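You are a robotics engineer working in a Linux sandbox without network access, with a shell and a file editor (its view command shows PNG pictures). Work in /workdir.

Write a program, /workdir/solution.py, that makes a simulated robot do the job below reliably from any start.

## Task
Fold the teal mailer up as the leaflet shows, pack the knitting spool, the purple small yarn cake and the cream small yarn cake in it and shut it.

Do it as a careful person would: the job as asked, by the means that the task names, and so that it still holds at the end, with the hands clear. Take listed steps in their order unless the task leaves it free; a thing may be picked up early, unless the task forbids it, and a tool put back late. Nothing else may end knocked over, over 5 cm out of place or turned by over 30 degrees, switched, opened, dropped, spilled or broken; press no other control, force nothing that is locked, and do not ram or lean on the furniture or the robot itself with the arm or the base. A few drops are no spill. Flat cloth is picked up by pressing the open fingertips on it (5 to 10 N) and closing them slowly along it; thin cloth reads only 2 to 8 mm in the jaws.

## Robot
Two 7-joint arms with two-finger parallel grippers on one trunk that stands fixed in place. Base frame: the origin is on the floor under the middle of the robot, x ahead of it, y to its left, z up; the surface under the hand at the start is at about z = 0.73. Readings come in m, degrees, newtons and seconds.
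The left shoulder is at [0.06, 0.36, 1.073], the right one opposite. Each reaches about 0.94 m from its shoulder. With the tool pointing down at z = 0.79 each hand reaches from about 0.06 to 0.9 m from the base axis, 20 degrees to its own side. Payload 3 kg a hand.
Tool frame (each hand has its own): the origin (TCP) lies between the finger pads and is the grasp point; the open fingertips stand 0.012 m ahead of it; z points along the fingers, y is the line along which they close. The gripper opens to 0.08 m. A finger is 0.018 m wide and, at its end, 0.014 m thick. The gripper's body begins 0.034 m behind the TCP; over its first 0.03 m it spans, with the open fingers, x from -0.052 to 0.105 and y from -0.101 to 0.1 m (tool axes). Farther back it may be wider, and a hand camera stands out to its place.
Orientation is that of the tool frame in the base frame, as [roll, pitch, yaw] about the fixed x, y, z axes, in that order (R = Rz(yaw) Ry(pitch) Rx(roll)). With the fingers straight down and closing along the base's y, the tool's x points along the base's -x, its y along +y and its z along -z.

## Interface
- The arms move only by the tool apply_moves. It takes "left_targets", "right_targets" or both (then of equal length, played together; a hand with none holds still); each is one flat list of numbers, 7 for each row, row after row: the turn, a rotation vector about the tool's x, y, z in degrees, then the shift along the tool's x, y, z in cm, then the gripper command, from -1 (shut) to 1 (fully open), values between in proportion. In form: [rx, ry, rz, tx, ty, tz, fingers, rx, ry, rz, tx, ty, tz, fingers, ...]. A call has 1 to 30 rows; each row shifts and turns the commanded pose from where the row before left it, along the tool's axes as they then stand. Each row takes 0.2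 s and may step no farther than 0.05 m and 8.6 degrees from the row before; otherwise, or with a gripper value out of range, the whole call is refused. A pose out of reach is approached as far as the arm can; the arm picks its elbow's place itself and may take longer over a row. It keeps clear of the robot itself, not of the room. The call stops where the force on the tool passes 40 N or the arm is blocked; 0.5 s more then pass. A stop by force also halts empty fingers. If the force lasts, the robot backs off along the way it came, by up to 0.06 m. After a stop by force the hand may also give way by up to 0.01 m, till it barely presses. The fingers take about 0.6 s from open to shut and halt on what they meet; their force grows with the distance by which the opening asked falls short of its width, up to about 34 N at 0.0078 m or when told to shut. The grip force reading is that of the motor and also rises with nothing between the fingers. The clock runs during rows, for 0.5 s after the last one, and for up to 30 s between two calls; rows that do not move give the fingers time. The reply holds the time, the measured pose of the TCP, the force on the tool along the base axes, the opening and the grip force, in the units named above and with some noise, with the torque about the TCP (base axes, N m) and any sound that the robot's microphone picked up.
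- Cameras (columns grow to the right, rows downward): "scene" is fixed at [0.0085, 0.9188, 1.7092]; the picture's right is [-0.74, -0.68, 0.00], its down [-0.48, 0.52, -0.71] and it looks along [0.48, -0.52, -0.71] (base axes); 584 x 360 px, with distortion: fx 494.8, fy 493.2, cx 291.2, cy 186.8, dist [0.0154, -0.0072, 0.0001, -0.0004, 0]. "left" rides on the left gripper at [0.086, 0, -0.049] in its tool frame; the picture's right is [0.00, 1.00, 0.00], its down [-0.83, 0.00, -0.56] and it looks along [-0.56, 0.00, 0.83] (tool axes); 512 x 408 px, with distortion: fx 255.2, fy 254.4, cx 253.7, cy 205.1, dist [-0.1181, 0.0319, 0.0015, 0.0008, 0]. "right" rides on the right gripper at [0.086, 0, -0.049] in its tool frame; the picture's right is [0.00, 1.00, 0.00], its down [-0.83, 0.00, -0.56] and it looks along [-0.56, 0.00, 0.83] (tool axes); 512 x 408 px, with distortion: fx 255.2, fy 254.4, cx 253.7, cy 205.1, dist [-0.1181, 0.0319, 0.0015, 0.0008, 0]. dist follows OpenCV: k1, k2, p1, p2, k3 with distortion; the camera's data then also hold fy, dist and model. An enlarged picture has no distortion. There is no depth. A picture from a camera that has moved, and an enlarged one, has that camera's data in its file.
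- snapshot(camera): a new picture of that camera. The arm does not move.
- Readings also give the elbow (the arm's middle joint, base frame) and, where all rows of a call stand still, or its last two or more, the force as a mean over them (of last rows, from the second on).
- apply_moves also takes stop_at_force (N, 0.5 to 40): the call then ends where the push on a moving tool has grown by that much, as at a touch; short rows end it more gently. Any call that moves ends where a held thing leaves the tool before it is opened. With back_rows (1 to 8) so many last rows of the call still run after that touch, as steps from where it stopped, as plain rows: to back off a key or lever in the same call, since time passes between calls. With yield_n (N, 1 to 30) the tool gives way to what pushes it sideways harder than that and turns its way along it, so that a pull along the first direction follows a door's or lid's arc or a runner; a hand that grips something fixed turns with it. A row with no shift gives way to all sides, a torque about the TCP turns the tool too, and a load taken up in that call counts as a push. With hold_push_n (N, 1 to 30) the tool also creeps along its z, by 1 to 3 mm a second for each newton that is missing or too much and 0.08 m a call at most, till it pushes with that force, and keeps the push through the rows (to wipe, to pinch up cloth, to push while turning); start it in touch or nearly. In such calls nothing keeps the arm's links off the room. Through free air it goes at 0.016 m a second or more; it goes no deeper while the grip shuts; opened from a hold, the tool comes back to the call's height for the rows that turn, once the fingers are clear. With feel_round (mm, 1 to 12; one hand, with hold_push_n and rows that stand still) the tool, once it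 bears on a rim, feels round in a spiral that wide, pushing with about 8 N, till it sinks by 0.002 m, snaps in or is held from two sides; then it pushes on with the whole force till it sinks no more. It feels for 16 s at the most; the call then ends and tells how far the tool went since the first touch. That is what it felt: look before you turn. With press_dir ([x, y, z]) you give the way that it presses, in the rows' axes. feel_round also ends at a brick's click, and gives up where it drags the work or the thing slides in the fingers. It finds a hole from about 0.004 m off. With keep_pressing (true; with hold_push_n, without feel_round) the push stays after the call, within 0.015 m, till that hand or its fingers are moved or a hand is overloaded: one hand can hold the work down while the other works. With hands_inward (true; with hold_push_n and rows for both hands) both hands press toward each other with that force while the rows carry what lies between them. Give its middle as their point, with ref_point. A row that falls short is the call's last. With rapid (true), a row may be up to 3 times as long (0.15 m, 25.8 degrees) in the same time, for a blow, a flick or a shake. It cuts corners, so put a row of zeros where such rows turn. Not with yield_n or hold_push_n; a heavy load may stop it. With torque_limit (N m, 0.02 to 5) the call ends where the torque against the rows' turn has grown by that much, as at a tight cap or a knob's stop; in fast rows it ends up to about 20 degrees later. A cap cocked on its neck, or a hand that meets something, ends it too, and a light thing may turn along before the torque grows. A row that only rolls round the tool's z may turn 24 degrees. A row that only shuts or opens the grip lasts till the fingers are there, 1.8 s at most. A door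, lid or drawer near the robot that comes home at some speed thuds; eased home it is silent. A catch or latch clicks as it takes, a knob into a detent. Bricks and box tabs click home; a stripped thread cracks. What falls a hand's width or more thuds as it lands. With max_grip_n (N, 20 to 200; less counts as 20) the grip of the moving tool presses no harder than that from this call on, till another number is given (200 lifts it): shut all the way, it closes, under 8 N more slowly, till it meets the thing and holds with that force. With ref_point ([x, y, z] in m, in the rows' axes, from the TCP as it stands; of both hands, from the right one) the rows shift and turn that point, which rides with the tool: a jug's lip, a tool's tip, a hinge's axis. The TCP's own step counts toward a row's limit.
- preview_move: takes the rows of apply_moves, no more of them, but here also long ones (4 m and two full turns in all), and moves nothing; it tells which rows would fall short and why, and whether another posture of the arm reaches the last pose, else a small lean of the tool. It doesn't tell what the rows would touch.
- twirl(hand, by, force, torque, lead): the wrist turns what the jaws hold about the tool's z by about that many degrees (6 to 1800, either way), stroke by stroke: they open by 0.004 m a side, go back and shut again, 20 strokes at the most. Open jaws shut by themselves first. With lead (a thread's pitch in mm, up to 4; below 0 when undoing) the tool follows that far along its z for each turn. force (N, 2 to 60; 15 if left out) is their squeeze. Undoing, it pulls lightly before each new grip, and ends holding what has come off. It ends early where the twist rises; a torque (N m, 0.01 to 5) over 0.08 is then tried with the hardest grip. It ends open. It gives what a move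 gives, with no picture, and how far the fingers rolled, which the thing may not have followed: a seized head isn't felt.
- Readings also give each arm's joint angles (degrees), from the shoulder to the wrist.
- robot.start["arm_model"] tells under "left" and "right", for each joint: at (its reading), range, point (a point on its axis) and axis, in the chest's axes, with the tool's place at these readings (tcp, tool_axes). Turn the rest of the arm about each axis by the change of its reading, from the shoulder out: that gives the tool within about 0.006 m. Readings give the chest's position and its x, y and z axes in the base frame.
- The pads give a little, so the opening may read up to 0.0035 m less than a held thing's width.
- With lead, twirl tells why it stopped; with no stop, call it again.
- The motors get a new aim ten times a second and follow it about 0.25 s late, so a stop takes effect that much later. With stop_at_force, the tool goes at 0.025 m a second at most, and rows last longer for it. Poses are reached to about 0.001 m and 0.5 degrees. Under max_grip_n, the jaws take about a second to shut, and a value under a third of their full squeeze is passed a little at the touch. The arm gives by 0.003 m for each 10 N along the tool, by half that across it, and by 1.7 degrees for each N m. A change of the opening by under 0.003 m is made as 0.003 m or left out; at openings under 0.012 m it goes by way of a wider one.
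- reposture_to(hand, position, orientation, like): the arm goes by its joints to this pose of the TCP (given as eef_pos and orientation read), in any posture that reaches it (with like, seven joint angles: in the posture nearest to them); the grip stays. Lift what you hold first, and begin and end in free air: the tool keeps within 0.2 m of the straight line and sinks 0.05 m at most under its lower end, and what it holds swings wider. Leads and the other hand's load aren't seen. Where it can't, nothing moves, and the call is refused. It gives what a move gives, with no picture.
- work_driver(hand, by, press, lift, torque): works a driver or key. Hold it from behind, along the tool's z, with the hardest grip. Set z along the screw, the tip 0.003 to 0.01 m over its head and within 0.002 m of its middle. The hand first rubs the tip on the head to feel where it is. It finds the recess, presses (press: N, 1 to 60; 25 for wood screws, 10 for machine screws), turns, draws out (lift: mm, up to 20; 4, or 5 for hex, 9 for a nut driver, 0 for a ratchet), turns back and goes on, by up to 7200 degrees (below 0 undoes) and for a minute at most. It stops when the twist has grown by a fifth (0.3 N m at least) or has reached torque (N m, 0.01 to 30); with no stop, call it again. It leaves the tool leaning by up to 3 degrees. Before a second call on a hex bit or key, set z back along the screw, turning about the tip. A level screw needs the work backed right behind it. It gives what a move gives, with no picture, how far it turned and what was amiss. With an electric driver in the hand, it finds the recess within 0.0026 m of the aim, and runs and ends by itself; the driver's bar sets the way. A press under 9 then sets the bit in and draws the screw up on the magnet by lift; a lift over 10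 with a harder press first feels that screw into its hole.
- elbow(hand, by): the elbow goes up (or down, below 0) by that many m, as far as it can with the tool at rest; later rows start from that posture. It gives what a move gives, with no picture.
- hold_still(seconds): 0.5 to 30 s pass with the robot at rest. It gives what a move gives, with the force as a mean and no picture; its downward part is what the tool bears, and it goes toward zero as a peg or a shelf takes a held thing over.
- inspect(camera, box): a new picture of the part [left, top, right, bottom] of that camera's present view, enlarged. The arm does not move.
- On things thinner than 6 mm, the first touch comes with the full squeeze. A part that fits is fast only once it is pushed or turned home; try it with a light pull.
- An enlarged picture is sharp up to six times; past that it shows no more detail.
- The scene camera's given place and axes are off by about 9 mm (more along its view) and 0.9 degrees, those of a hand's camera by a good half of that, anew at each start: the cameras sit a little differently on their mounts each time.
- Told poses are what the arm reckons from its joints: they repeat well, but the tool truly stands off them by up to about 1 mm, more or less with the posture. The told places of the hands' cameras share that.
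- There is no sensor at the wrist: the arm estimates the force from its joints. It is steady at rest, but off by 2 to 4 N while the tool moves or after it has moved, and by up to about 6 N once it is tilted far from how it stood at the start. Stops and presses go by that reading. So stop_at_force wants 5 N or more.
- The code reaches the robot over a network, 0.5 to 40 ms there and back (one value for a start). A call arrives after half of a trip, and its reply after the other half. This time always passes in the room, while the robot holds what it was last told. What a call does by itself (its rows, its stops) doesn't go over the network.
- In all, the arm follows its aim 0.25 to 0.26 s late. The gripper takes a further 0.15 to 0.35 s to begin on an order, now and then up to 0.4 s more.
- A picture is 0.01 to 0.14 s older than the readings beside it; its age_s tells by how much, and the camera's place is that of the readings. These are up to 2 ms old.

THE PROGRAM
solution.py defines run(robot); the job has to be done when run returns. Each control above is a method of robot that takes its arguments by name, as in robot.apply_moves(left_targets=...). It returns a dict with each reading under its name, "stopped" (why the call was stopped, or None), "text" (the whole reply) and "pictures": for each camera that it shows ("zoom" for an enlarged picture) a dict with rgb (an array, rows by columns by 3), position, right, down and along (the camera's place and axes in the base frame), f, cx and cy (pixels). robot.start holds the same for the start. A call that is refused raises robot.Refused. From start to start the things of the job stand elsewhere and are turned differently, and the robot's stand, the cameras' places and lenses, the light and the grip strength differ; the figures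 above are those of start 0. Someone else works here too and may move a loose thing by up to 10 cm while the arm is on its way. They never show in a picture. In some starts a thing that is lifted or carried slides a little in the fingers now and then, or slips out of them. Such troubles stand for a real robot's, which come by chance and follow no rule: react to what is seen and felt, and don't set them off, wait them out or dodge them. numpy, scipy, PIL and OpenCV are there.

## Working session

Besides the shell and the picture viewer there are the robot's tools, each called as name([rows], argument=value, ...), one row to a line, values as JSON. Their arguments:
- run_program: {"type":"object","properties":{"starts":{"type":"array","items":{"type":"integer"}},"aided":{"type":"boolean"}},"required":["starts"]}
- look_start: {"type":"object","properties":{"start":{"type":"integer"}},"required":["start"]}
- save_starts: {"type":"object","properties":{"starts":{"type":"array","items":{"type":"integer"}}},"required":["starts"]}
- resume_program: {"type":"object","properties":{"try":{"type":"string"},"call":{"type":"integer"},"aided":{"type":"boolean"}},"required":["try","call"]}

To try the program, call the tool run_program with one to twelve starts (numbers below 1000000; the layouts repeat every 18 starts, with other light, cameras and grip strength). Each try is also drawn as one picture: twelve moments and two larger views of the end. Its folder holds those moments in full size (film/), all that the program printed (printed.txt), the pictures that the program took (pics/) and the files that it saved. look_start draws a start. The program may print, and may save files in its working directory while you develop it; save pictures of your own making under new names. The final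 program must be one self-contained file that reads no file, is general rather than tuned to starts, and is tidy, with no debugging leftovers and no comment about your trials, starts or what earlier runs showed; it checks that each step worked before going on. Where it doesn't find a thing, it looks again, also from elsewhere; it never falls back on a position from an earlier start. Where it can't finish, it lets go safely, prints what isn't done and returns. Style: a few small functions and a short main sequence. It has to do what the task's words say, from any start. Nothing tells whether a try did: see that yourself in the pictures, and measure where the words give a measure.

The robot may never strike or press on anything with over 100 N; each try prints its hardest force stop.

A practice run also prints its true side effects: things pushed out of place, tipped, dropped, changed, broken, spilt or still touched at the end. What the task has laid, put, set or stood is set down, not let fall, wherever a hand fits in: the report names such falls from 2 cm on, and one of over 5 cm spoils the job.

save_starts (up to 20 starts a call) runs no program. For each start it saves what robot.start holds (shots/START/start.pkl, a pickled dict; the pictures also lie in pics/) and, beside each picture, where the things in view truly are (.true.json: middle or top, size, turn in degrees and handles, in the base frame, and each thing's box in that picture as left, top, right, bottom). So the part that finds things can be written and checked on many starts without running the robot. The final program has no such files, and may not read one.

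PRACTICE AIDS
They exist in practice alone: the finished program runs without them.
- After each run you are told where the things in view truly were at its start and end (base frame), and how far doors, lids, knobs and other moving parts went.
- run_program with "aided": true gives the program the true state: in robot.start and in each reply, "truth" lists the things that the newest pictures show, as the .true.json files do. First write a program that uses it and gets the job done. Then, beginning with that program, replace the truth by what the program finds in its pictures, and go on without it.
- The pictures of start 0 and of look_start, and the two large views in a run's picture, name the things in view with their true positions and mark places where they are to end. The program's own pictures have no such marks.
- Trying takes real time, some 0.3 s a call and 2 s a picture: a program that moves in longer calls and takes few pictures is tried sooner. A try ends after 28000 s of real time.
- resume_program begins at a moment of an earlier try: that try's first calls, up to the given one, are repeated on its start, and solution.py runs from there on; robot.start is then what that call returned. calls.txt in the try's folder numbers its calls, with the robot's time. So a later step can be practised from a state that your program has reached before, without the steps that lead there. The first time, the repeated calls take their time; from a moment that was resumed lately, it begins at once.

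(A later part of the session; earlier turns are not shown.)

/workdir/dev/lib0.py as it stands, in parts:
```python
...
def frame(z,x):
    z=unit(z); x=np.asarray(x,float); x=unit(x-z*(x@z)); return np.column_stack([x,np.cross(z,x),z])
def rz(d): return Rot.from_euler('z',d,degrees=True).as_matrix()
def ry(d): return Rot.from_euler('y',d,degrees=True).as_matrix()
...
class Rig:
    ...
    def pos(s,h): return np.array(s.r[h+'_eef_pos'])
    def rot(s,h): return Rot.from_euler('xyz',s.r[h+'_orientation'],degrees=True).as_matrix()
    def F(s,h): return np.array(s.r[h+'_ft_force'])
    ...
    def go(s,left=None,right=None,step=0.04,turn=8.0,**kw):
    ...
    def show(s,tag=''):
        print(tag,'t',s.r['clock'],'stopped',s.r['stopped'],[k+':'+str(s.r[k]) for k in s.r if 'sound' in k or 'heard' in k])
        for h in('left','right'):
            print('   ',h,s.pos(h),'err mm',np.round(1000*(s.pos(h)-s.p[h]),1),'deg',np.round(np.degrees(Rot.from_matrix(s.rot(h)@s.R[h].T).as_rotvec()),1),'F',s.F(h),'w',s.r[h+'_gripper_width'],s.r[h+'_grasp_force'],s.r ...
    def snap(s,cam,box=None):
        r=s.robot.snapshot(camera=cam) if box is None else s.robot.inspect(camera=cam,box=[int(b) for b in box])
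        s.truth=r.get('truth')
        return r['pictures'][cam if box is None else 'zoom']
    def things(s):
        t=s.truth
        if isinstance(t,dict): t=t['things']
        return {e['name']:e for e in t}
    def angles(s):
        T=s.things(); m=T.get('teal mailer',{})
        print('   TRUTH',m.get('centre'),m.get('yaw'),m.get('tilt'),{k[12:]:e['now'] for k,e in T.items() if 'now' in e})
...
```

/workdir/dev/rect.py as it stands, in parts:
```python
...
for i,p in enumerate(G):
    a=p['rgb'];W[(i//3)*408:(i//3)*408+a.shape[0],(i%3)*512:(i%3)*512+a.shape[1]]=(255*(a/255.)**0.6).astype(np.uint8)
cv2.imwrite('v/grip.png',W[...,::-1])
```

View /workdir/v/blank.png

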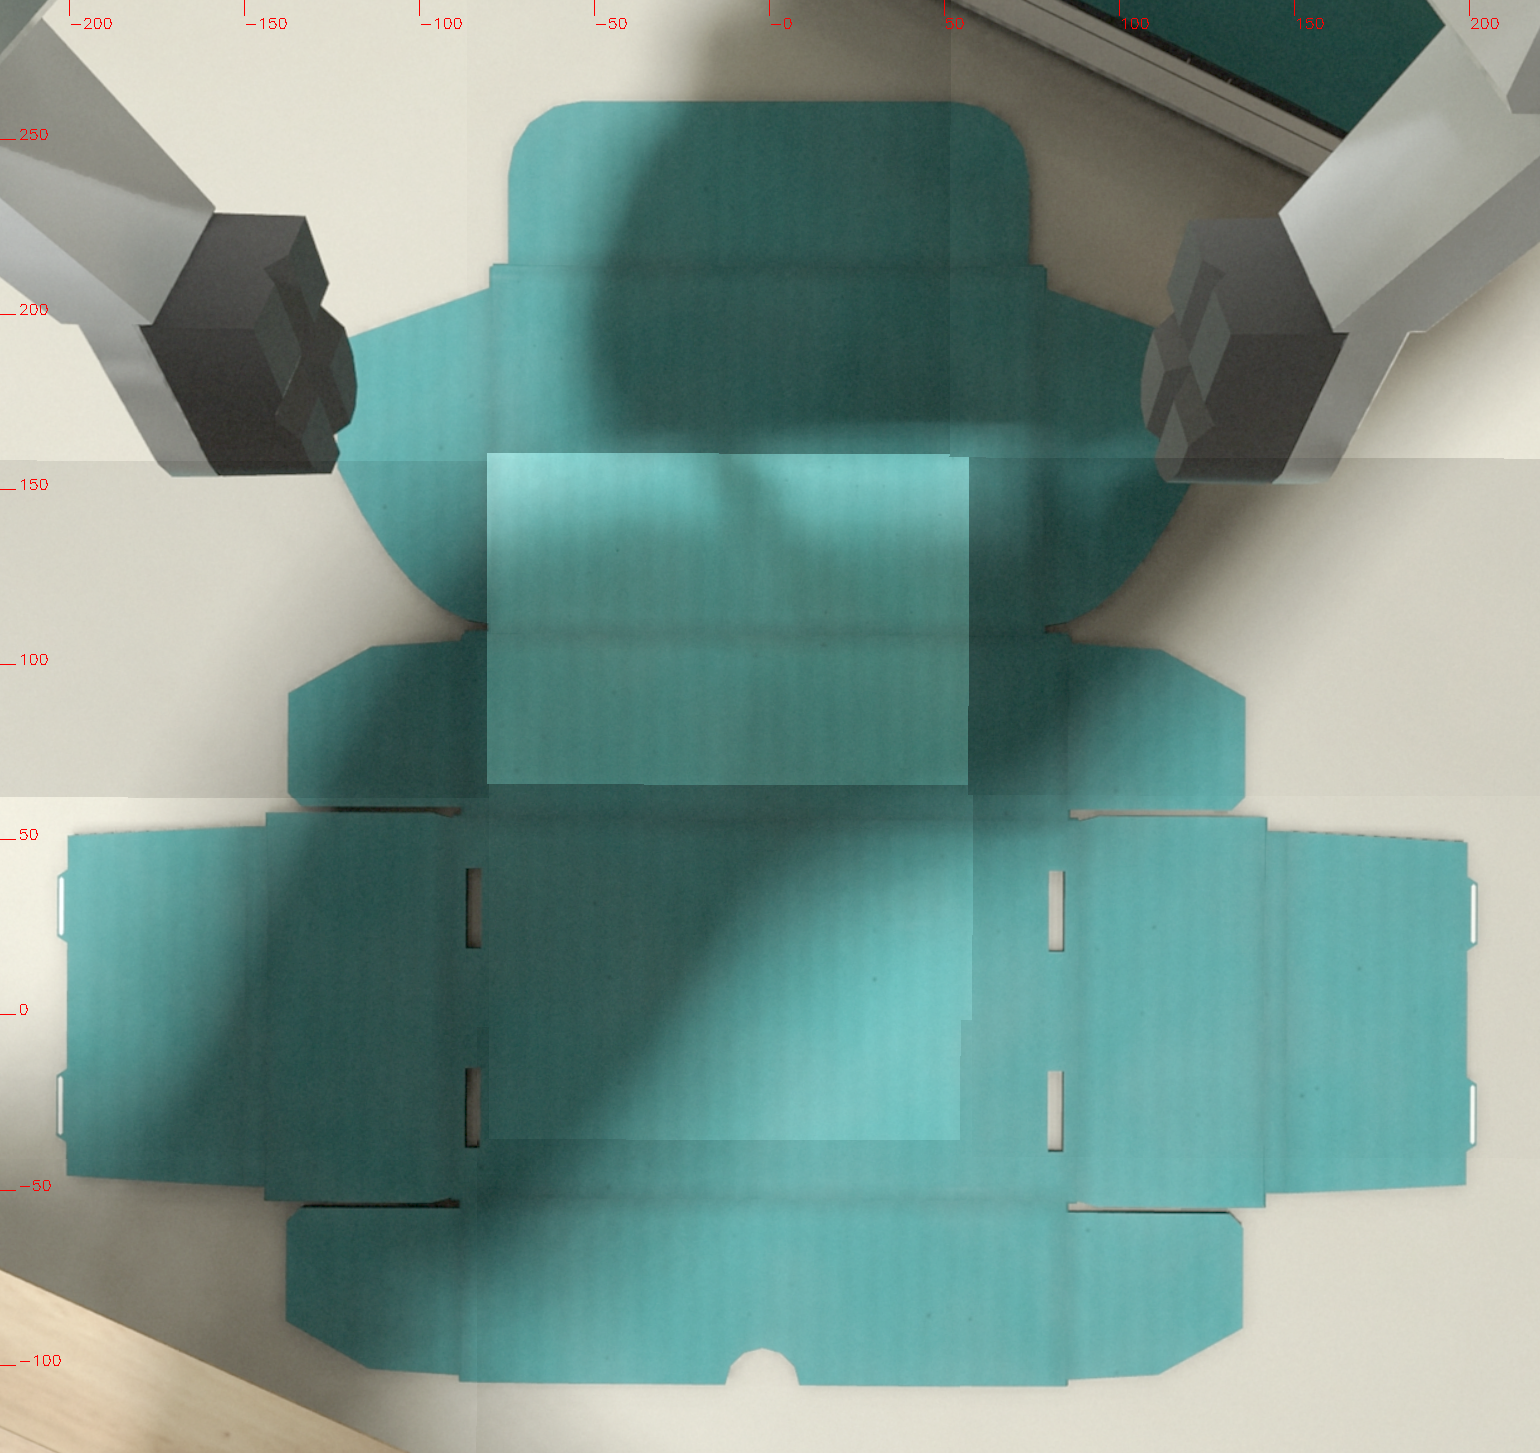

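View /workdir/v/grip.png

```text
The path /workdir/v/grip.png does not exist. Please provide a valid path.
```

```bash
cd /workdir; sed -i "s/a=p\['rgb'\];W/a=p['rgb'][:408,:512];W/" dev/rect.py; python3 dev/rect.py; cat > dev/geo.py <<'EOF'
import json,numpy as np,collections
A=collections.defaultdict(list)
for i in range(18):
    T={}
    for c in ['scene','left','right']:
        for e in json.load(open(f'shots/{i}/pics/000_{c}.true.json'))['things']: T[e['name']]=e
    m=T['teal mailer'];c=np.array(m['centre'])
    best=np.radians(m['yaw'])
    P=[e for n,e in T.items() if n in('teal mailer lid','teal mailer tuck flap')]
    if not P: continue
    d=sum(np.array(e['centre'])+np.array(e['pivot'])-2*c for e in P); a=np.arctan2(d[1],d[0])-np.pi/2
    M=np.array([[np.cos(a),-np.sin(a),0],[np.sin(a),np.cos(a),0],[0,0,1]])
    for n,e in T.items():
        if 'pivot' in e:
            k=n[12:]; sg=np.array([-1 if 'left' in k else 1,1,1]); k=k.replace('left ','').replace('right ','')
            A[k+' pivot'].append((np.array(e['pivot'])-c)@M*sg);A[k+' centre'].append((np.array(e['centre'])-c)@M*sg)
            if 'handles' in e: A[k+' handle'].append((np.array(e['handles'][0])-c)@M*sg)
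            A[k+' shut'].append(np.array(e['shut_open']+[0])/1000)
        if n=='teal mailer inside': A['inside'].append((np.array(e['top'])-c)@M)
for k in sorted(A): print(k,len(A[k]),np.round(1000*np.mean(A[k],0),1),np.round(1000*np.std(A[k],0),1))
EOF
python3 dev/geo.py
```

```text
back ear centre 16 [114.8  82.7   0. ] [0.3 0.5 0. ]
back ear handle 16 [134.3  78.8   0. ] [0.3 0.6 0. ]
back ear pivot 16 [90.  84.9  0. ] [0.3 0.5 0. ]
back ear shut 16 [90.  0.  0.] [0. 0. 0.]
back wall centre 10 [-0.1 84.   0. ] [0.4 0.3 0. ]
back wall pivot 10 [-0.  56.6  0. ] [0.2 0.5 0. ]
back wall shut 10 [90.  0.  0.] [0. 0. 0.]
front ear centre 5 [115.  -82.8   0. ] [0.3 0.5 0. ]
front ear handle 5 [134.6 -78.9   0. ] [0.3 0.6 0. ]
front ear pivot 5 [ 90.  -84.7   0. ] [0.4 0.6 0. ]
front ear shut 5 [90.  0.  0.] [0. 0. 0.]
front wall centre 9 [ -0.  -83.7   0. ] [0.5 0.4 0. ]
front wall pivot 9 [ -0.  -56.4   0. ] [0.4 0.5 0. ]
front wall shut 9 [90.  0.  0.] [0. 0. 0.]
inner wall centre 10 [182.3  -0.    0. ] [0.4 0.4 0. ]
inner wall handle 10 [201.4  -0.    0. ] [0.5 0.5 0. ]
inner wall pivot 10 [155.   0.   0.] [0.2 0.4 0. ]
inner wall shut 10 [90.  0.  0.] [0. 0. 0.]
inside 10 [0.  3.9 2. ] [0.2 0.4 0. ]
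lid centre 10 [  0.  166.6   0. ] [0.2 0.3 0. ]
lid pivot 10 [ -0.  111.5   0. ] [0.3 0.4 0. ]
lid shut 10 [90.  0.  0.] [0. 0. 0.]
lid wing centre 13 [102.1 167.8   0. ] [0.4 0.4 0. ]
lid wing handle 13 [120.2 179.6   0. ] [0.3 0.5 0. ]
lid wing pivot 13 [ 81.9 164.9   0. ] [0.3 0.3 0. ]
lid wing shut 13 [90.  0.  0.] [0. 0. 0.]
outer wall centre 16 [ 1.209e+02 -1.000e-01  0.000e+00] [0.4 0.4 0. ]
outer wall pivot 16 [93.4 -0.1  0. ] [0.4 0.5 0. ]
outer wall shut 16 [90.  0.  0.] [0. 0. 0.]
tuck flap centre 4 [  0.  245.4   0. ] [0.2 0.4 0. ]
tuck flap handle 4 [2.000e-01 2.613e+02 0.000e+00] [0.3 0.4 0. ]
tuck flap pivot 4 [  0.  221.2   0. ] [0.3 0.1 0. ]
tuck flap shut 4 [90.  0.  0.] [0. 0. 0.]
wall top centre 10 [151.9  -0.2   0. ] [0.3 0.4 0. ]
wall top pivot 10 [148.3  -0.2   0. ] [0.4 0.5 0. ]
wall top shut 10 [90.  0.  0.] [0. 0. 0.]
```

View /workdir/v/grip.png

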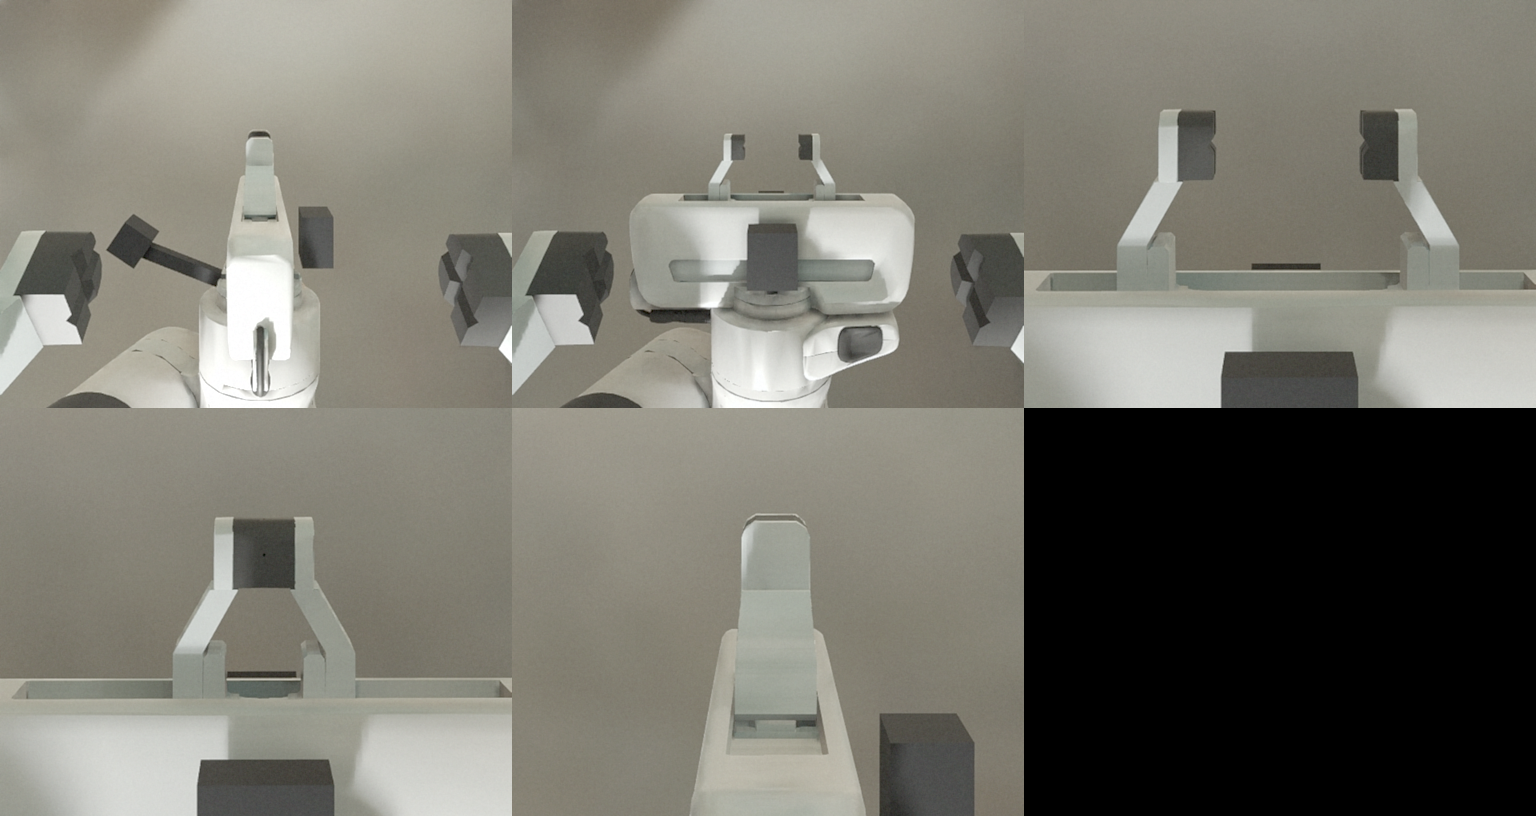

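```bash
cd /workdir; cat >> dev/lib0.py <<'EOF'
class Box:
    """mailer frame from the truth; coordinates in mm, z from the table"""
    def __init__(s,g):
        T=g.things(); m=T['teal mailer']; s.c=np.array(m['centre']); s.c[2]=0.73; s.yaw=m['yaw']
        P=[e for n,e in T.items() if n in('teal mailer lid','teal mailer tuck flap','teal mailer back wall')]
        if P:
            d=sum(np.array(e['pivot'])-s.c for e in P); a=np.degrees(np.arctan2(d[1],d[0]))-90
            if abs((a-s.yaw+180)%360-180)<0.7: s.yaw=a
        s.M=rz(s.yaw)
    def pose(s,tip,R,g=None,off=(0,0,12.4)):
        R=s.M@R; return (s.c+s.M@np.array(tip,float)/1000-R@np.array(off,float)/1000,R,g)
    def loc(s,p): return s.M.T@(p-s.c)*1000
def brief(g,B,h,tag=''):
    print(tag,h,'t',g.r['clock'],'tip',np.round(B.loc(g.pos(h)+g.rot(h)@[0,0,0.0124]),1),'err',np.round(B.M.T@(g.pos(h)-g.p[h])*1000,1),'F',np.round(B.M.T@g.F(h),1),'w',g.r[h+'_gripper_width'],g.r['stopped'] or '',[l for l in g.r['text'].split('\n') if ':' not in l or 'sound' in l or 'hear' in l or 'micro' in l])
EOF
cat > dev/e2.py <<'EOF'
def run(robot):
    g=Rig(robot); B=Box(g)
    # left: hold the base, leaning to the left
    RL=ry(-25)@frame([0,0,-1],[-1,0,0])
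    RR=frame([0,0,-1],[1,0,0])
    RR=frame([0,0,-1],[0,-1,0])
    g.go(left=B.pose([-20,0,60],RL,-1,(9,0,12.4)),right=B.pose([240,0,100],RR,-1)); g.show()
    g.go(left=B.pose([-20,0,8],RL,-1,(9,0,12.4)),right=B.pose([228,0,8],RR,-1)); brief(g,B,'left')
    g.go(left=B.pose([-20,0,-1],RL,-1,(9,0,12.4)),step=0.003); brief(g,B,'left')
    g.go(right=B.pose([228,0,0.3],RR),step=0.003); brief(g,B,'right')
    for u in (225,224,223,222,221):
        g.go(right=B.pose([u,0,0.3],RR),step=0.002); brief(g,B,'right')
    g.snap('scene');g.angles()
    for a in (2,4,6,9,12,16,20):
        r=114
        g.go(right=B.pose([93.4+14+r*np.cos(np.radians(a)),0,0.3+r*np.sin(np.radians(a))],RR),step=0.003); brief(g,B,'right',a)
        g.snap('right');g.angles()
EOF
cat dev/lib0.py dev/e2.py > solution.py
```

```text
(no output)
```

run_program(starts=[0], aided=true)

```text
start 0: the program ran to its end; ended at 17 s after 24 calls; force stops 0; side effects: kit box is still touched; picture: runs/004_start0/film.png
truly, at the start (base frame, m): teal mailer middle [0.548, 0.198, 0.731], turned -66.0 degrees; knitting spool middle [0.736, -0.217, 0.751], turned 124.0 degrees; teal mailer inside top [0.552, 0.2, 0.733], turned -66.0 degrees; small yarn cake middle [0.661, -0.253, 0.753], turned -56.0 degrees; small yarn cake middle [0.604, -0.321, 0.753], turned -16.0 degrees; wooden tray middle [0.668, -0.263, 0.737], turned 124.0 degrees; teal mailer back wall middle [0.625, 0.233, 0.731], turned to -0.0 degrees (shut 90.0, open 0.0); teal mailer lid middle [0.7, 0.266, 0.731], turned to -0.0 degrees (shut 90.0, open 0.0); teal mailer left back ear middle [0.577, 0.337, 0.731], turned to 0.0 degrees (shut 90.0, open 0.0); teal mailer left lid wing middle [0.66, 0.36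, 0.731], turned to 0.0 degrees (shut 90.0, open 0.0); teal mailer left outer wall middle [0.499, 0.309, 0.731], turned to -0.0 degrees (shut 90.0, open 0.0); teal mailer right back ear middle [0.67, 0.127, 0.731], turned to 0.0 degrees (shut 90.0, open 0.0); teal mailer right lid wing middle [0.743, 0.173, 0.731], turned to 0.0 degrees (shut 90.0, open 0.0); teal mailer left wall top middle [0.486, 0.337, 0.731], turned to 0.0 degrees (shut 90.0, open 0.0); teal mailer tuck flap middle [0.772, 0.298, 0.731], turned to -0.0 degrees (shut 90.0, open 0.0); teal mailer right outer wall middle [0.597, 0.088, 0.731], turned to -0.0 degrees (shut 90.0, open 0.0)
truly, at the end (base frame, m): teal mailer middle [0.548, 0.198, 0.731], turned -66.0 degrees; knitting spool middle [0.736, -0.217, 0.751], turned 124.0 degrees; teal mailer inside top [0.552, 0.2, 0.733], turned -66.0 degrees; teal mailer right inner wall middle [0.622, 0.032, 0.731], turned to -0.0 degrees (shut 90.0, open 0.0); teal mailer right wall top middle [0.609, 0.06, 0.731], turned to -0.0 degrees (shut 90.0, open 0.0); teal mailer front wall middle [0.471, 0.165, 0.732], turned to 0.0 degrees (shut 90.0, open 0.0); teal mailer back wall middle [0.625, 0.233, 0.731], turned to -0.0 degrees (shut 90.0, open 0.0); teal mailer left outer wall middle [0.499, 0.309, 0.731], turned to 0.0 degrees (shut 90.0, open 0.0); teal mailer right outer wall middle [0.597, 0.088, 0.731], turned to 0.0 degrees (shut 90.0, open 0.0); teal mailer left front ear middle [0.426, 0.27, 0.732], turned to 0.0 degrees (shut 90.0, open 0.0); teal mailer left back ear middle [0.577, 0.337, 0.732], turned to 0.0 degrees (shut 90.0, open 0.0); teal mailer left wall top middle [0.486, 0.337, 0.731], turned to -0.0 degrees (shut 90.0,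 open 0.0); teal mailer right back ear middle [0.67, 0.127, 0.732], turned to 0.0 degrees (shut 90.0, open 0.0); teal mailer right front ear middle [0.519, 0.06, 0.732], turned to 0.0 degrees (shut 90.0, open 0.0); teal mailer left inner wall middle [0.474, 0.365, 0.731], turned to -0.0 degrees (shut 90.0, open 0.0); teal mailer lid middle [0.7, 0.266, 0.731], turned to 0.0 degrees (shut 90.0, open 0.0)
truly, parts that move: teal mailer back wall turns from 90 (shut) to 0 (open) degrees: -0 at the start, -0 to -0 on the way, -0 at the end; teal mailer lid turns from 90 (shut) to 0 (open) degrees: -0 at the start, -0 to -0 on the way, 0 at the end; teal mailer left back ear turns from 90 (shut) to 0 (open) degrees: 0 at the start, 0 to 0 on the way, 0 at the end; teal mailer left lid wing turns from 90 (shut) to 0 (open) degrees: 0 at the start, 0 to 0 on the way, 0 at the end; teal mailer left outer wall turns from 90 (shut) to 0 (open) degrees: -0 at the start, -0 to -0 on the way, 0 at the end; teal mailer right back ear turns from 90 (shut) to 0 (open) degrees: 0 at the start, 0 to 0 on the way, 0 at the end; teal mailer right lid wing turns from 90 (shut) to 0 (open) degrees: 0 at the start, 0 to 0 on the way, 0 at the end; teal mailer left wall top turns from 90 (shut) to 0 (open) degrees: 0 at the start, 0 to 0 on the way, -0 at the end
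t 11.7 tip [221.9   0.    8.1] err [ 0.8  0.  -0.2] F [ 1.2  1.3 -0.1] w 0.0  []
   TRUTH [0.548, 0.198, 0.731] -66.0 0 {'right inner wall': -0.0, 'right wall top': -0.0, 'front wall': 0.0, 'back wall': -0.0, 'right outer wall': 0.0, 'left outer wall': 0.0, 'left front ear': 0.0, 'left back ear': 0.0, 'right back ear': 0.0, 'left wall top': -0.0, 'right front ear': 0.0, 'left inner wall': -0.0, 'lid': 0.0}
6 right t 12.6 tip [221.   -0.2  12.3] err [ 0.2 -0.3  0.1] F [ 0.7  1.2 -0.3] w 0.0  []
   TRUTH [0.548, 0.198, 0.731] -66.0 0 {'right inner wall': -0.0, 'right wall top': -0.0, 'front wall': 0.0, 'back wall': -0.0, 'right outer wall': 0.0, 'left outer wall': 0.0, 'left front ear': 0.0, 'left back ear': 0.0, 'right back ear': 0.0, 'left wall top': -0.0, 'right front ear': 0.0, 'left inner wall': -0.0, 'lid': 0.0}
9 right t 13.6 tip [220.9  -0.4  18.4] err [ 0.9 -0.4  0.3] F [-0.1  1.3  0.5] w 0.0  []
   TRUTH [0.548, 0.198, 0.731] -66.0 0 {'right inner wall': -0.0, 'right wall top': -0.0, 'front wall': 0.0, 'back wall': -0.0, 'right outer wall': 0.0, 'left outer wall': 0.0, 'left front ear': 0.0, 'left back ear': 0.0, 'left wall top': -0.0, 'right back ear': 0.0, 'right front ear': 0.0, 'left inner wall': -0.0, 'lid': 0.0}
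12 right t 14.6 tip [219.4   0.1  23.6] err [ 0.5  0.1 -0.4] F [-0.   1.7 -0.1] w 0.0  []
   TRUTH [0.548, 0.198, 0.731] -66.0 0 {'right inner wall': -0.0, 'right wall top': -0.0, 'front wall': 0.0, 'back wall': -0.0, 'right outer wall': 0.0, 'left outer wall': 0.0, 'left front ear': 0.0, 'left back ear': 0.0, 'left wall top': -0.0, 'right back ear': 0.0, 'right front ear': 0.0, 'left inner wall': -0.0, 'lid': 0.0}
16 right t 15.7 tip [217.9   0.5  32.1] err [1.  0.5 0.4] F [ 1.3  1.1 -0.4] w 0.0  []
   TRUTH [0.548, 0.198, 0.731] -66.0 0 {'right inner wall': -0.0, 'right wall top': -0.0, 'front wall': 0.0, 'back wall': -0.0, 'left outer wall': 0.0, 'right outer wall': 0.0, 'left front ear': 0.0, 'left back ear': 0.0, 'left wall top': -0.0, 'right back ear': 0.0, 'right front ear': 0.0, 'left inner wall': -0.0, 'lid': 0.0}
20 right t 16.9 tip [215.1  -0.2  39.1] err [ 0.6 -0.2 -0.2] F [-0.2  0.6  1.1] w 0.0  []
   TRUTH [0.548, 0.198, 0.731] -66.0 0 {'right inner wall': -0.0, 'right wall top': -0.0, 'front wall': 0.0, 'back wall': -0.0, 'left outer wall': 0.0, 'right outer wall': 0.0, 'left front ear': 0.0, 'left back ear': 0.0, 'left wall top': -0.0, 'right back ear': 0.0, 'right front ear': 0.0, 'left inner wall': -0.0, 'lid': 0.0}
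```

```bash
cd /workdir; cut -c1-200 runs/004_start0/printed.txt | head -16
```

```text
 t 2.6 stopped None []
    left [0.5409 0.213  0.8055] err mm [-0.1 -0.6  0.5] deg [ 0.  -0.1 -0. ] F [ 1.2  1.1 -0.1] w 0.0 26.5 [-17.4, 25.8, 35.5, 139.4, 54.7, 6.1, -106.5]
    right [ 0.6457 -0.0212  0.8422] err mm [-0.2 -0.1 -0.2] deg [ 0.   0.  -0.1] F [ 0.6 -0.2  0.2] w 0.0 26.5 [20.3, 39.4, 11.1, 97.0, -10.0, 44.6, 12.1]
 left t 3.7 tip [-11.7  -0.1  11.6] err [ 0.2 -0.1 -0.2] F [-2.4  1.4  0.3] w 0.0  []
 left t 4.8 tip [-11.7  -0.1   6.4] err [ 0.2 -0.1  3.6] F [-1.1  0.7  8.7] w 0.0  []
 right t 6.0 tip [228.4  -0.1  -0.1] err [ 0.4 -0.1 -0.4] F [ 0.3  0.6 -0.3] w 0.0  []
 right t 6.9 tip [225.3  -0.1   0.2] err [ 0.3 -0.1 -0.1] F [ 0.1  1.8 -0.7] w 0.0  []
 right t 7.6 tip [224.1   0.5   0.7] err [0.1 0.5 0.4] F [ 0.4  1.2 -0.2] w 0.0  []
 right t 8.3 tip [223.   -0.2   0.3] err [ 0.  -0.2  0. ] F [0.2 0.7 0. ] w 0.0  []
 right t 9.1 tip [223.1   0.    0.5] err [1.1 0.  0.2] F [ 0.3  0.7 -0.1] w 0.0  []
 right t 9.8 tip [221.5   0.4   0.4] err [0.5 0.4 0.1] F [ 0.7  1.9 -1. ] w 0.0  []
   TRUTH [0.548, 0.198, 0.731] -66.0 0 {'right inner wall': -0.0, 'right wall top': -0.0, 'front wall': 0.0, 'back wall': -0.0, 'right outer wall': 0.0, 'left outer wall': 0.0, 'left front ear': 0.0, 
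2 right t 10.7 tip [222.5   0.6   4.2] err [ 1.2  0.6 -0.1] F [0.  2.  0.6] w 0.0  []
   TRUTH [0.548, 0.198, 0.731] -66.0 0 {'right inner wall': -0.0, 'right wall top': -0.0, 'front wall': 0.0, 'back wall': -0.0, 'right outer wall': 0.0, 'left outer wall': 0.0, 'left front ear': 0.0, 
4 right t 11.7 tip [221.9   0.    8.1] err [ 0.8  0.  -0.2] F [ 1.2  1.3 -0.1] w 0.0  []
   TRUTH [0.548, 0.198, 0.731] -66.0 0 {'right inner wall': -0.0, 'right wall top': -0.0, 'front wall': 0.0, 'back wall': -0.0, 'right outer wall': 0.0, 'left outer wall': 0.0, 'left front ear': 0.0, 
```

View /workdir/runs/004_start0/film.png

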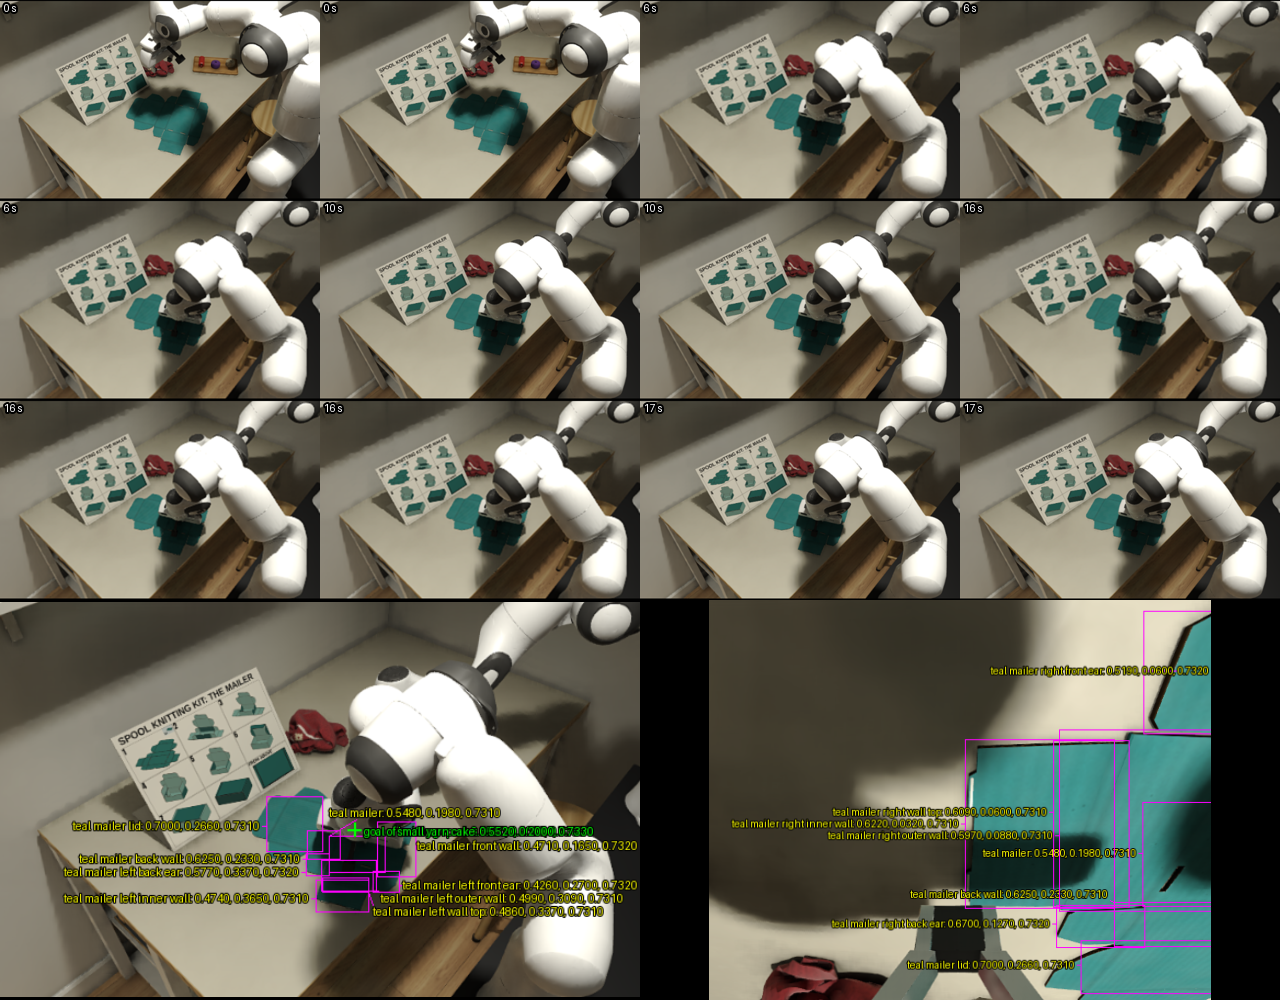

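```bash
cd /workdir; cat > dev/e3.py <<'EOF'
def run(robot):
    g=Rig(robot); B=Box(g)
    RL=ry(-25)@frame([0,0,-1],[-1,0,0])
    RR=frame([0,0,-1],[0,-1,0])
    g.go(left=B.pose([-20,0,60],RL,-1,(9,0,12.4)),right=B.pose([240,0,100],RR,-1))
    g.go(left=B.pose([-20,0,8],RL,-1,(9,0,12.4)),right=B.pose([228,0,8],RR,-1))
    g.go(left=B.pose([-20,0,-3],RL,-1,(9,0,12.4)),step=0.003); brief(g,B,'left')
    for name,R,grip,off in (('outer',RR,-1,(0,14,12.4)),('pad',RR,1,(0,-40,12.4)),('narrow',frame([0,0,-1],[1,0,0]),-1,(-9,0,12.4))):
        print(name, R@off)
        g.go(right=B.pose([216,0,60],R,grip,off))
        g.go(right=B.pose([216,0,8],R,grip,off))
        g.go(right=B.pose([214,0,0.2],R,grip,off),step=0.003); brief(g,B,'right')
        F0=B.M.T@g.F('right')
        for u in np.arange(210,198,-1.0):
            g.go(right=B.pose([u,0,0.2],R,None,off),step=0.002); brief(g,B,'right',u)
            if (B.M.T@g.F('right')-F0)[0]>4.5: break
        for a in (1,2,4,6,9,12,16,20):
            r=u-93.4
            g.go(right=B.pose([93.4+r*np.cos(np.radians(a)),0,0.2+r*np.sin(np.radians(a))],R,None,off),step=0.003); brief(g,B,'right',a)
            if a in (4,20): g.snap('right');g.angles()
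        g.go(right=B.pose([225,0,60],R,grip,off))
        g.snap('right');g.angles()
EOF
cat dev/lib0.py dev/e3.py > solution.py
```

```text
(no output)
```

run_program(starts=[0], aided=true)

```text
start 0: the program ran to its end; ended at 59 s after 69 calls; force stops 0; side effects: kit box is still touched; picture: runs/005_start0/film.png
truly, at the start (base frame, m): teal mailer middle [0.548, 0.198, 0.731], turned -66.0 degrees; knitting spool middle [0.736, -0.217, 0.751], turned 124.0 degrees; teal mailer inside top [0.552, 0.2, 0.733], turned -66.0 degrees; small yarn cake middle [0.661, -0.253, 0.753], turned -56.0 degrees; small yarn cake middle [0.604, -0.321, 0.753], turned -16.0 degrees; wooden tray middle [0.668, -0.263, 0.737], turned 124.0 degrees; teal mailer back wall middle [0.625, 0.233, 0.731], turned to -0.0 degrees (shut 90.0, open 0.0); teal mailer lid middle [0.7, 0.266, 0.731], turned to -0.0 degrees (shut 90.0, open 0.0); teal mailer left back ear middle [0.577, 0.337, 0.731], turned to 0.0 degrees (shut 90.0, open 0.0); teal mailer left lid wing middle [0.66, 0.36, 0.731], turned to 0.0 degrees (shut 90.0, open 0.0); teal mailer left outer wall middle [0.499, 0.309, 0.731], turned to -0.0 degrees (shut 90.0, open 0.0); teal mailer right back ear middle [0.67, 0.127, 0.731], turned to 0.0 degrees (shut 90.0, open 0.0); teal mailer right lid wing middle [0.743, 0.173, 0.731], turned to 0.0 degrees (shut 90.0, open 0.0); teal mailer left wall top middle [0.486, 0.337, 0.731], turned to 0.0 degrees (shut 90.0, open 0.0); teal mailer tuck flap middle [0.772, 0.298, 0.731], turned to -0.0 degrees (shut 90.0, open 0.0); teal mailer right outer wall middle [0.597, 0.088, 0.731], turned to -0.0 degrees (shut 90.0, open 0.0)
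truly, at the end (base frame, m): teal mailer middle [0.548, 0.199, 0.731], turned -66.0 degrees; knitting spool middle [0.736, -0.217, 0.751], turned 124.0 degrees; teal mailer inside top [0.552, 0.201, 0.733], turned -66.0 degrees; teal mailer right inner wall middle [0.621, 0.032, 0.733], turned to 0.4 degrees (shut 90.0, open 0.0); teal mailer front wall middle [0.471, 0.165, 0.732], turned to 0.0 degrees (shut 90.0, open 0.0); teal mailer back wall middle [0.625, 0.233, 0.731], turned to 0.0 degrees (shut 90.0, open 0.0); teal mailer left outer wall middle [0.499, 0.31, 0.732], turned to 0.0 degrees (shut 90.0, open 0.0); teal mailer right wall top middle [0.609, 0.06, 0.732], turned to 0.7 degrees (shut 90.0, open 0.0); teal mailer left front ear middle [0.426, 0.271, 0.732], turned to 0.0 degrees (shut 90.0, open 0.0); teal mailer left back ear middle [0.577, 0.337, 0.732], turned to 0.0 degrees (shut 90.0, open 0.0); teal mailer right outer wall middle [0.597, 0.088, 0.732], turned to 0.8 degrees (shut 90.0, open 0.0); teal mailer left wall top middle [0.487, 0.338, 0.732], turned to -0.0 degrees (shut 90.0, open 0.0); teal mailer right front ear middle [0.519, 0.061, 0.732], turned to 0.0 degrees (shut 90.0, open 0.0); teal mailer right back ear middle [0.67, 0.127, 0.732], turned to 0.0 degrees (shut 90.0, open 0.0); teal mailer left inner wall middle [0.474, 0.366, 0.732], turned to -0.0 degrees (shut 90.0, open 0.0); teal mailer lid middle [0.7, 0.266, 0.731], turned to -0.0 degrees (shut 90.0, open 0.0)
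truly, parts that move: teal mailer back wall turns from 90 (shut) to 0 (open) degrees: -0 at the start, -0 to -0 on the way, 0 at the end; teal mailer lid turns from 90 (shut) to 0 (open) degrees: -0 at the start, -0 to -0 on the way, -0 at the end; teal mailer left back ear turns from 90 (shut) to 0 (open) degrees: 0 at the start, 0 to 0 on the way, 0 at the end; teal mailer left lid wing turns from 90 (shut) to 0 (open) degrees: 0 at the start, 0 to 0 on the way, 0 at the end; teal mailer left outer wall turns from 90 (shut) to 0 (open) degrees: -0 at the start, -0 to -0 on the way, 0 at the end; teal mailer right back ear turns from 90 (shut) to 0 (open) degrees: 0 at the start, 0 to 0 on the way, 0 at the end; teal mailer right lid wing turns from 90 (shut) to 0 (open) degrees: 0 at the start, 0 to 0 on the way, 0 at the end; teal mailer left wall top turns from 90 (shut) to 0 (open) degrees: 0 at the start, 0 to 0 on the way, -0 at the end
TH [0.548, 0.199, 0.731] -66.0 0 {'right inner wall': -0.0, 'right wall top': 0.0, 'front wall': 0.0, 'back wall': 0.0, 'right outer wall': 0.0, 'left outer wall': 0.0, 'left front ear': 0.0, 'right back ear': 0.0, 'right front ear': 0.0, 'left back ear': 0.0, 'left wall top': -0.0}
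narrow [ -9.    0.  -12.4]
 right t 45.9 tip [223.5  -0.4   0.1] err [ 0.5 -0.4 -0.1] F [0.4 0.5 1.2] w 0.0  []
210.0 right t 46.8 tip [219.8  -0.    0. ] err [ 0.8 -0.  -0.2] F [2.1 1.7 2. ] w 0.0  []
209.0 right t 47.5 tip [218.7   0.6   0. ] err [ 0.6  0.6 -0.2] F [2.3 0.4 3.1] w 0.0  []
208.0 right t 48.3 tip [218.1   0.3   0. ] err [ 1.1  0.3 -0.2] F [2.8 2.1 3. ] w 0.0  []
207.0 right t 49.0 tip [217.4   0.4  -0.2] err [ 1.4  0.4 -0.4] F [3.  0.8 3. ] w 0.0  []
206.0 right t 49.7 tip [216.4   0.2   0.2] err [1.4 0.2 0. ] F [ 2.9 -0.3  2.9] w 0.0  []
205.0 right t 50.4 tip [216.3   0.2   0.2] err [2.3 0.2 0. ] F [ 5.4 -0.7  3.4] w 0.0  []
1 right t 51.1 tip [216.4   0.2   0.7] err [ 2.3  0.2 -1.4] F [4.3 1.4 1.1] w 0.0  []
2 right t 51.9 tip [216.3   0.3   2.4] err [ 2.3  0.3 -1.7] F [4.1 1.4 0.8] w 0.0  []
4 right t 52.8 tip [216.2   0.4   5.9] err [ 2.4  0.4 -2.1] F [4.2 1.1 0.1] w 0.0  []
   TRUTH [0.548, 0.199, 0.731] -66.0 0 {'right inner wall': 0.2, 'right wall top': 0.6, 'front wall': 0.0, 'back wall': 0.0, 'right outer wall': 2.5, 'left outer wall': 0.0, 'left front ear': 0.0, 'left back ear': 0.0, 'right back ear': 0.0, 'right front ear': 0.0, 'left wall top': -0.0}
6 right t 53.8 tip [213.9   0.2  10.9] err [ 0.5  0.2 -1. ] F [0.9 0.8 0.3] w 0.0  []
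9 right t 54.7 tip [212.7   0.3  16.7] err [-0.   0.3 -1. ] F [0.2 0.7 1. ] w 0.0  []
12 right t 55.6 tip [212.2   0.2  22.6] err [ 0.6  0.2 -0.8] F [ 0.6  0.5 -1. ] w 0.0  []
16 right t 56.7 tip [210.3   0.2  30. ] err [ 0.6  0.2 -1. ] F [0.3 0.3 0.4] w 0.0  []
20 right t 57.8 tip [208.2  -0.1  37.5] err [ 0.9 -0.1 -0.9] F [-1.   0.7  0.1] w 0.0  []
   TRUTH [0.548, 0.199, 0.731] -66.0 0 {'right inner wall': 0.4, 'right wall top': 0.7, 'front wall': 0.0, 'back wall': 0.0, 'right outer wall': 0.8, 'left outer wall': 0.0, 'left front ear': 0.0, 'left back ear': 0.0, 'right back ear': 0.0, 'right front ear': 0.0, 'left wall top': -0.0}
   TRUTH [0.548, 0.199, 0.731] -66.0 0 {'right inner wall': 0.4, 'front wall': 0.0, 'back wall': 0.0, 'left outer wall': 0.0, 'right wall top': 0.7, 'left front ear': 0.0, 'left back ear': 0.0, 'right outer wall': 0.8, 'left wall top': -0.0, 'right front ear': 0.0, 'right back ear': 0.0}
```

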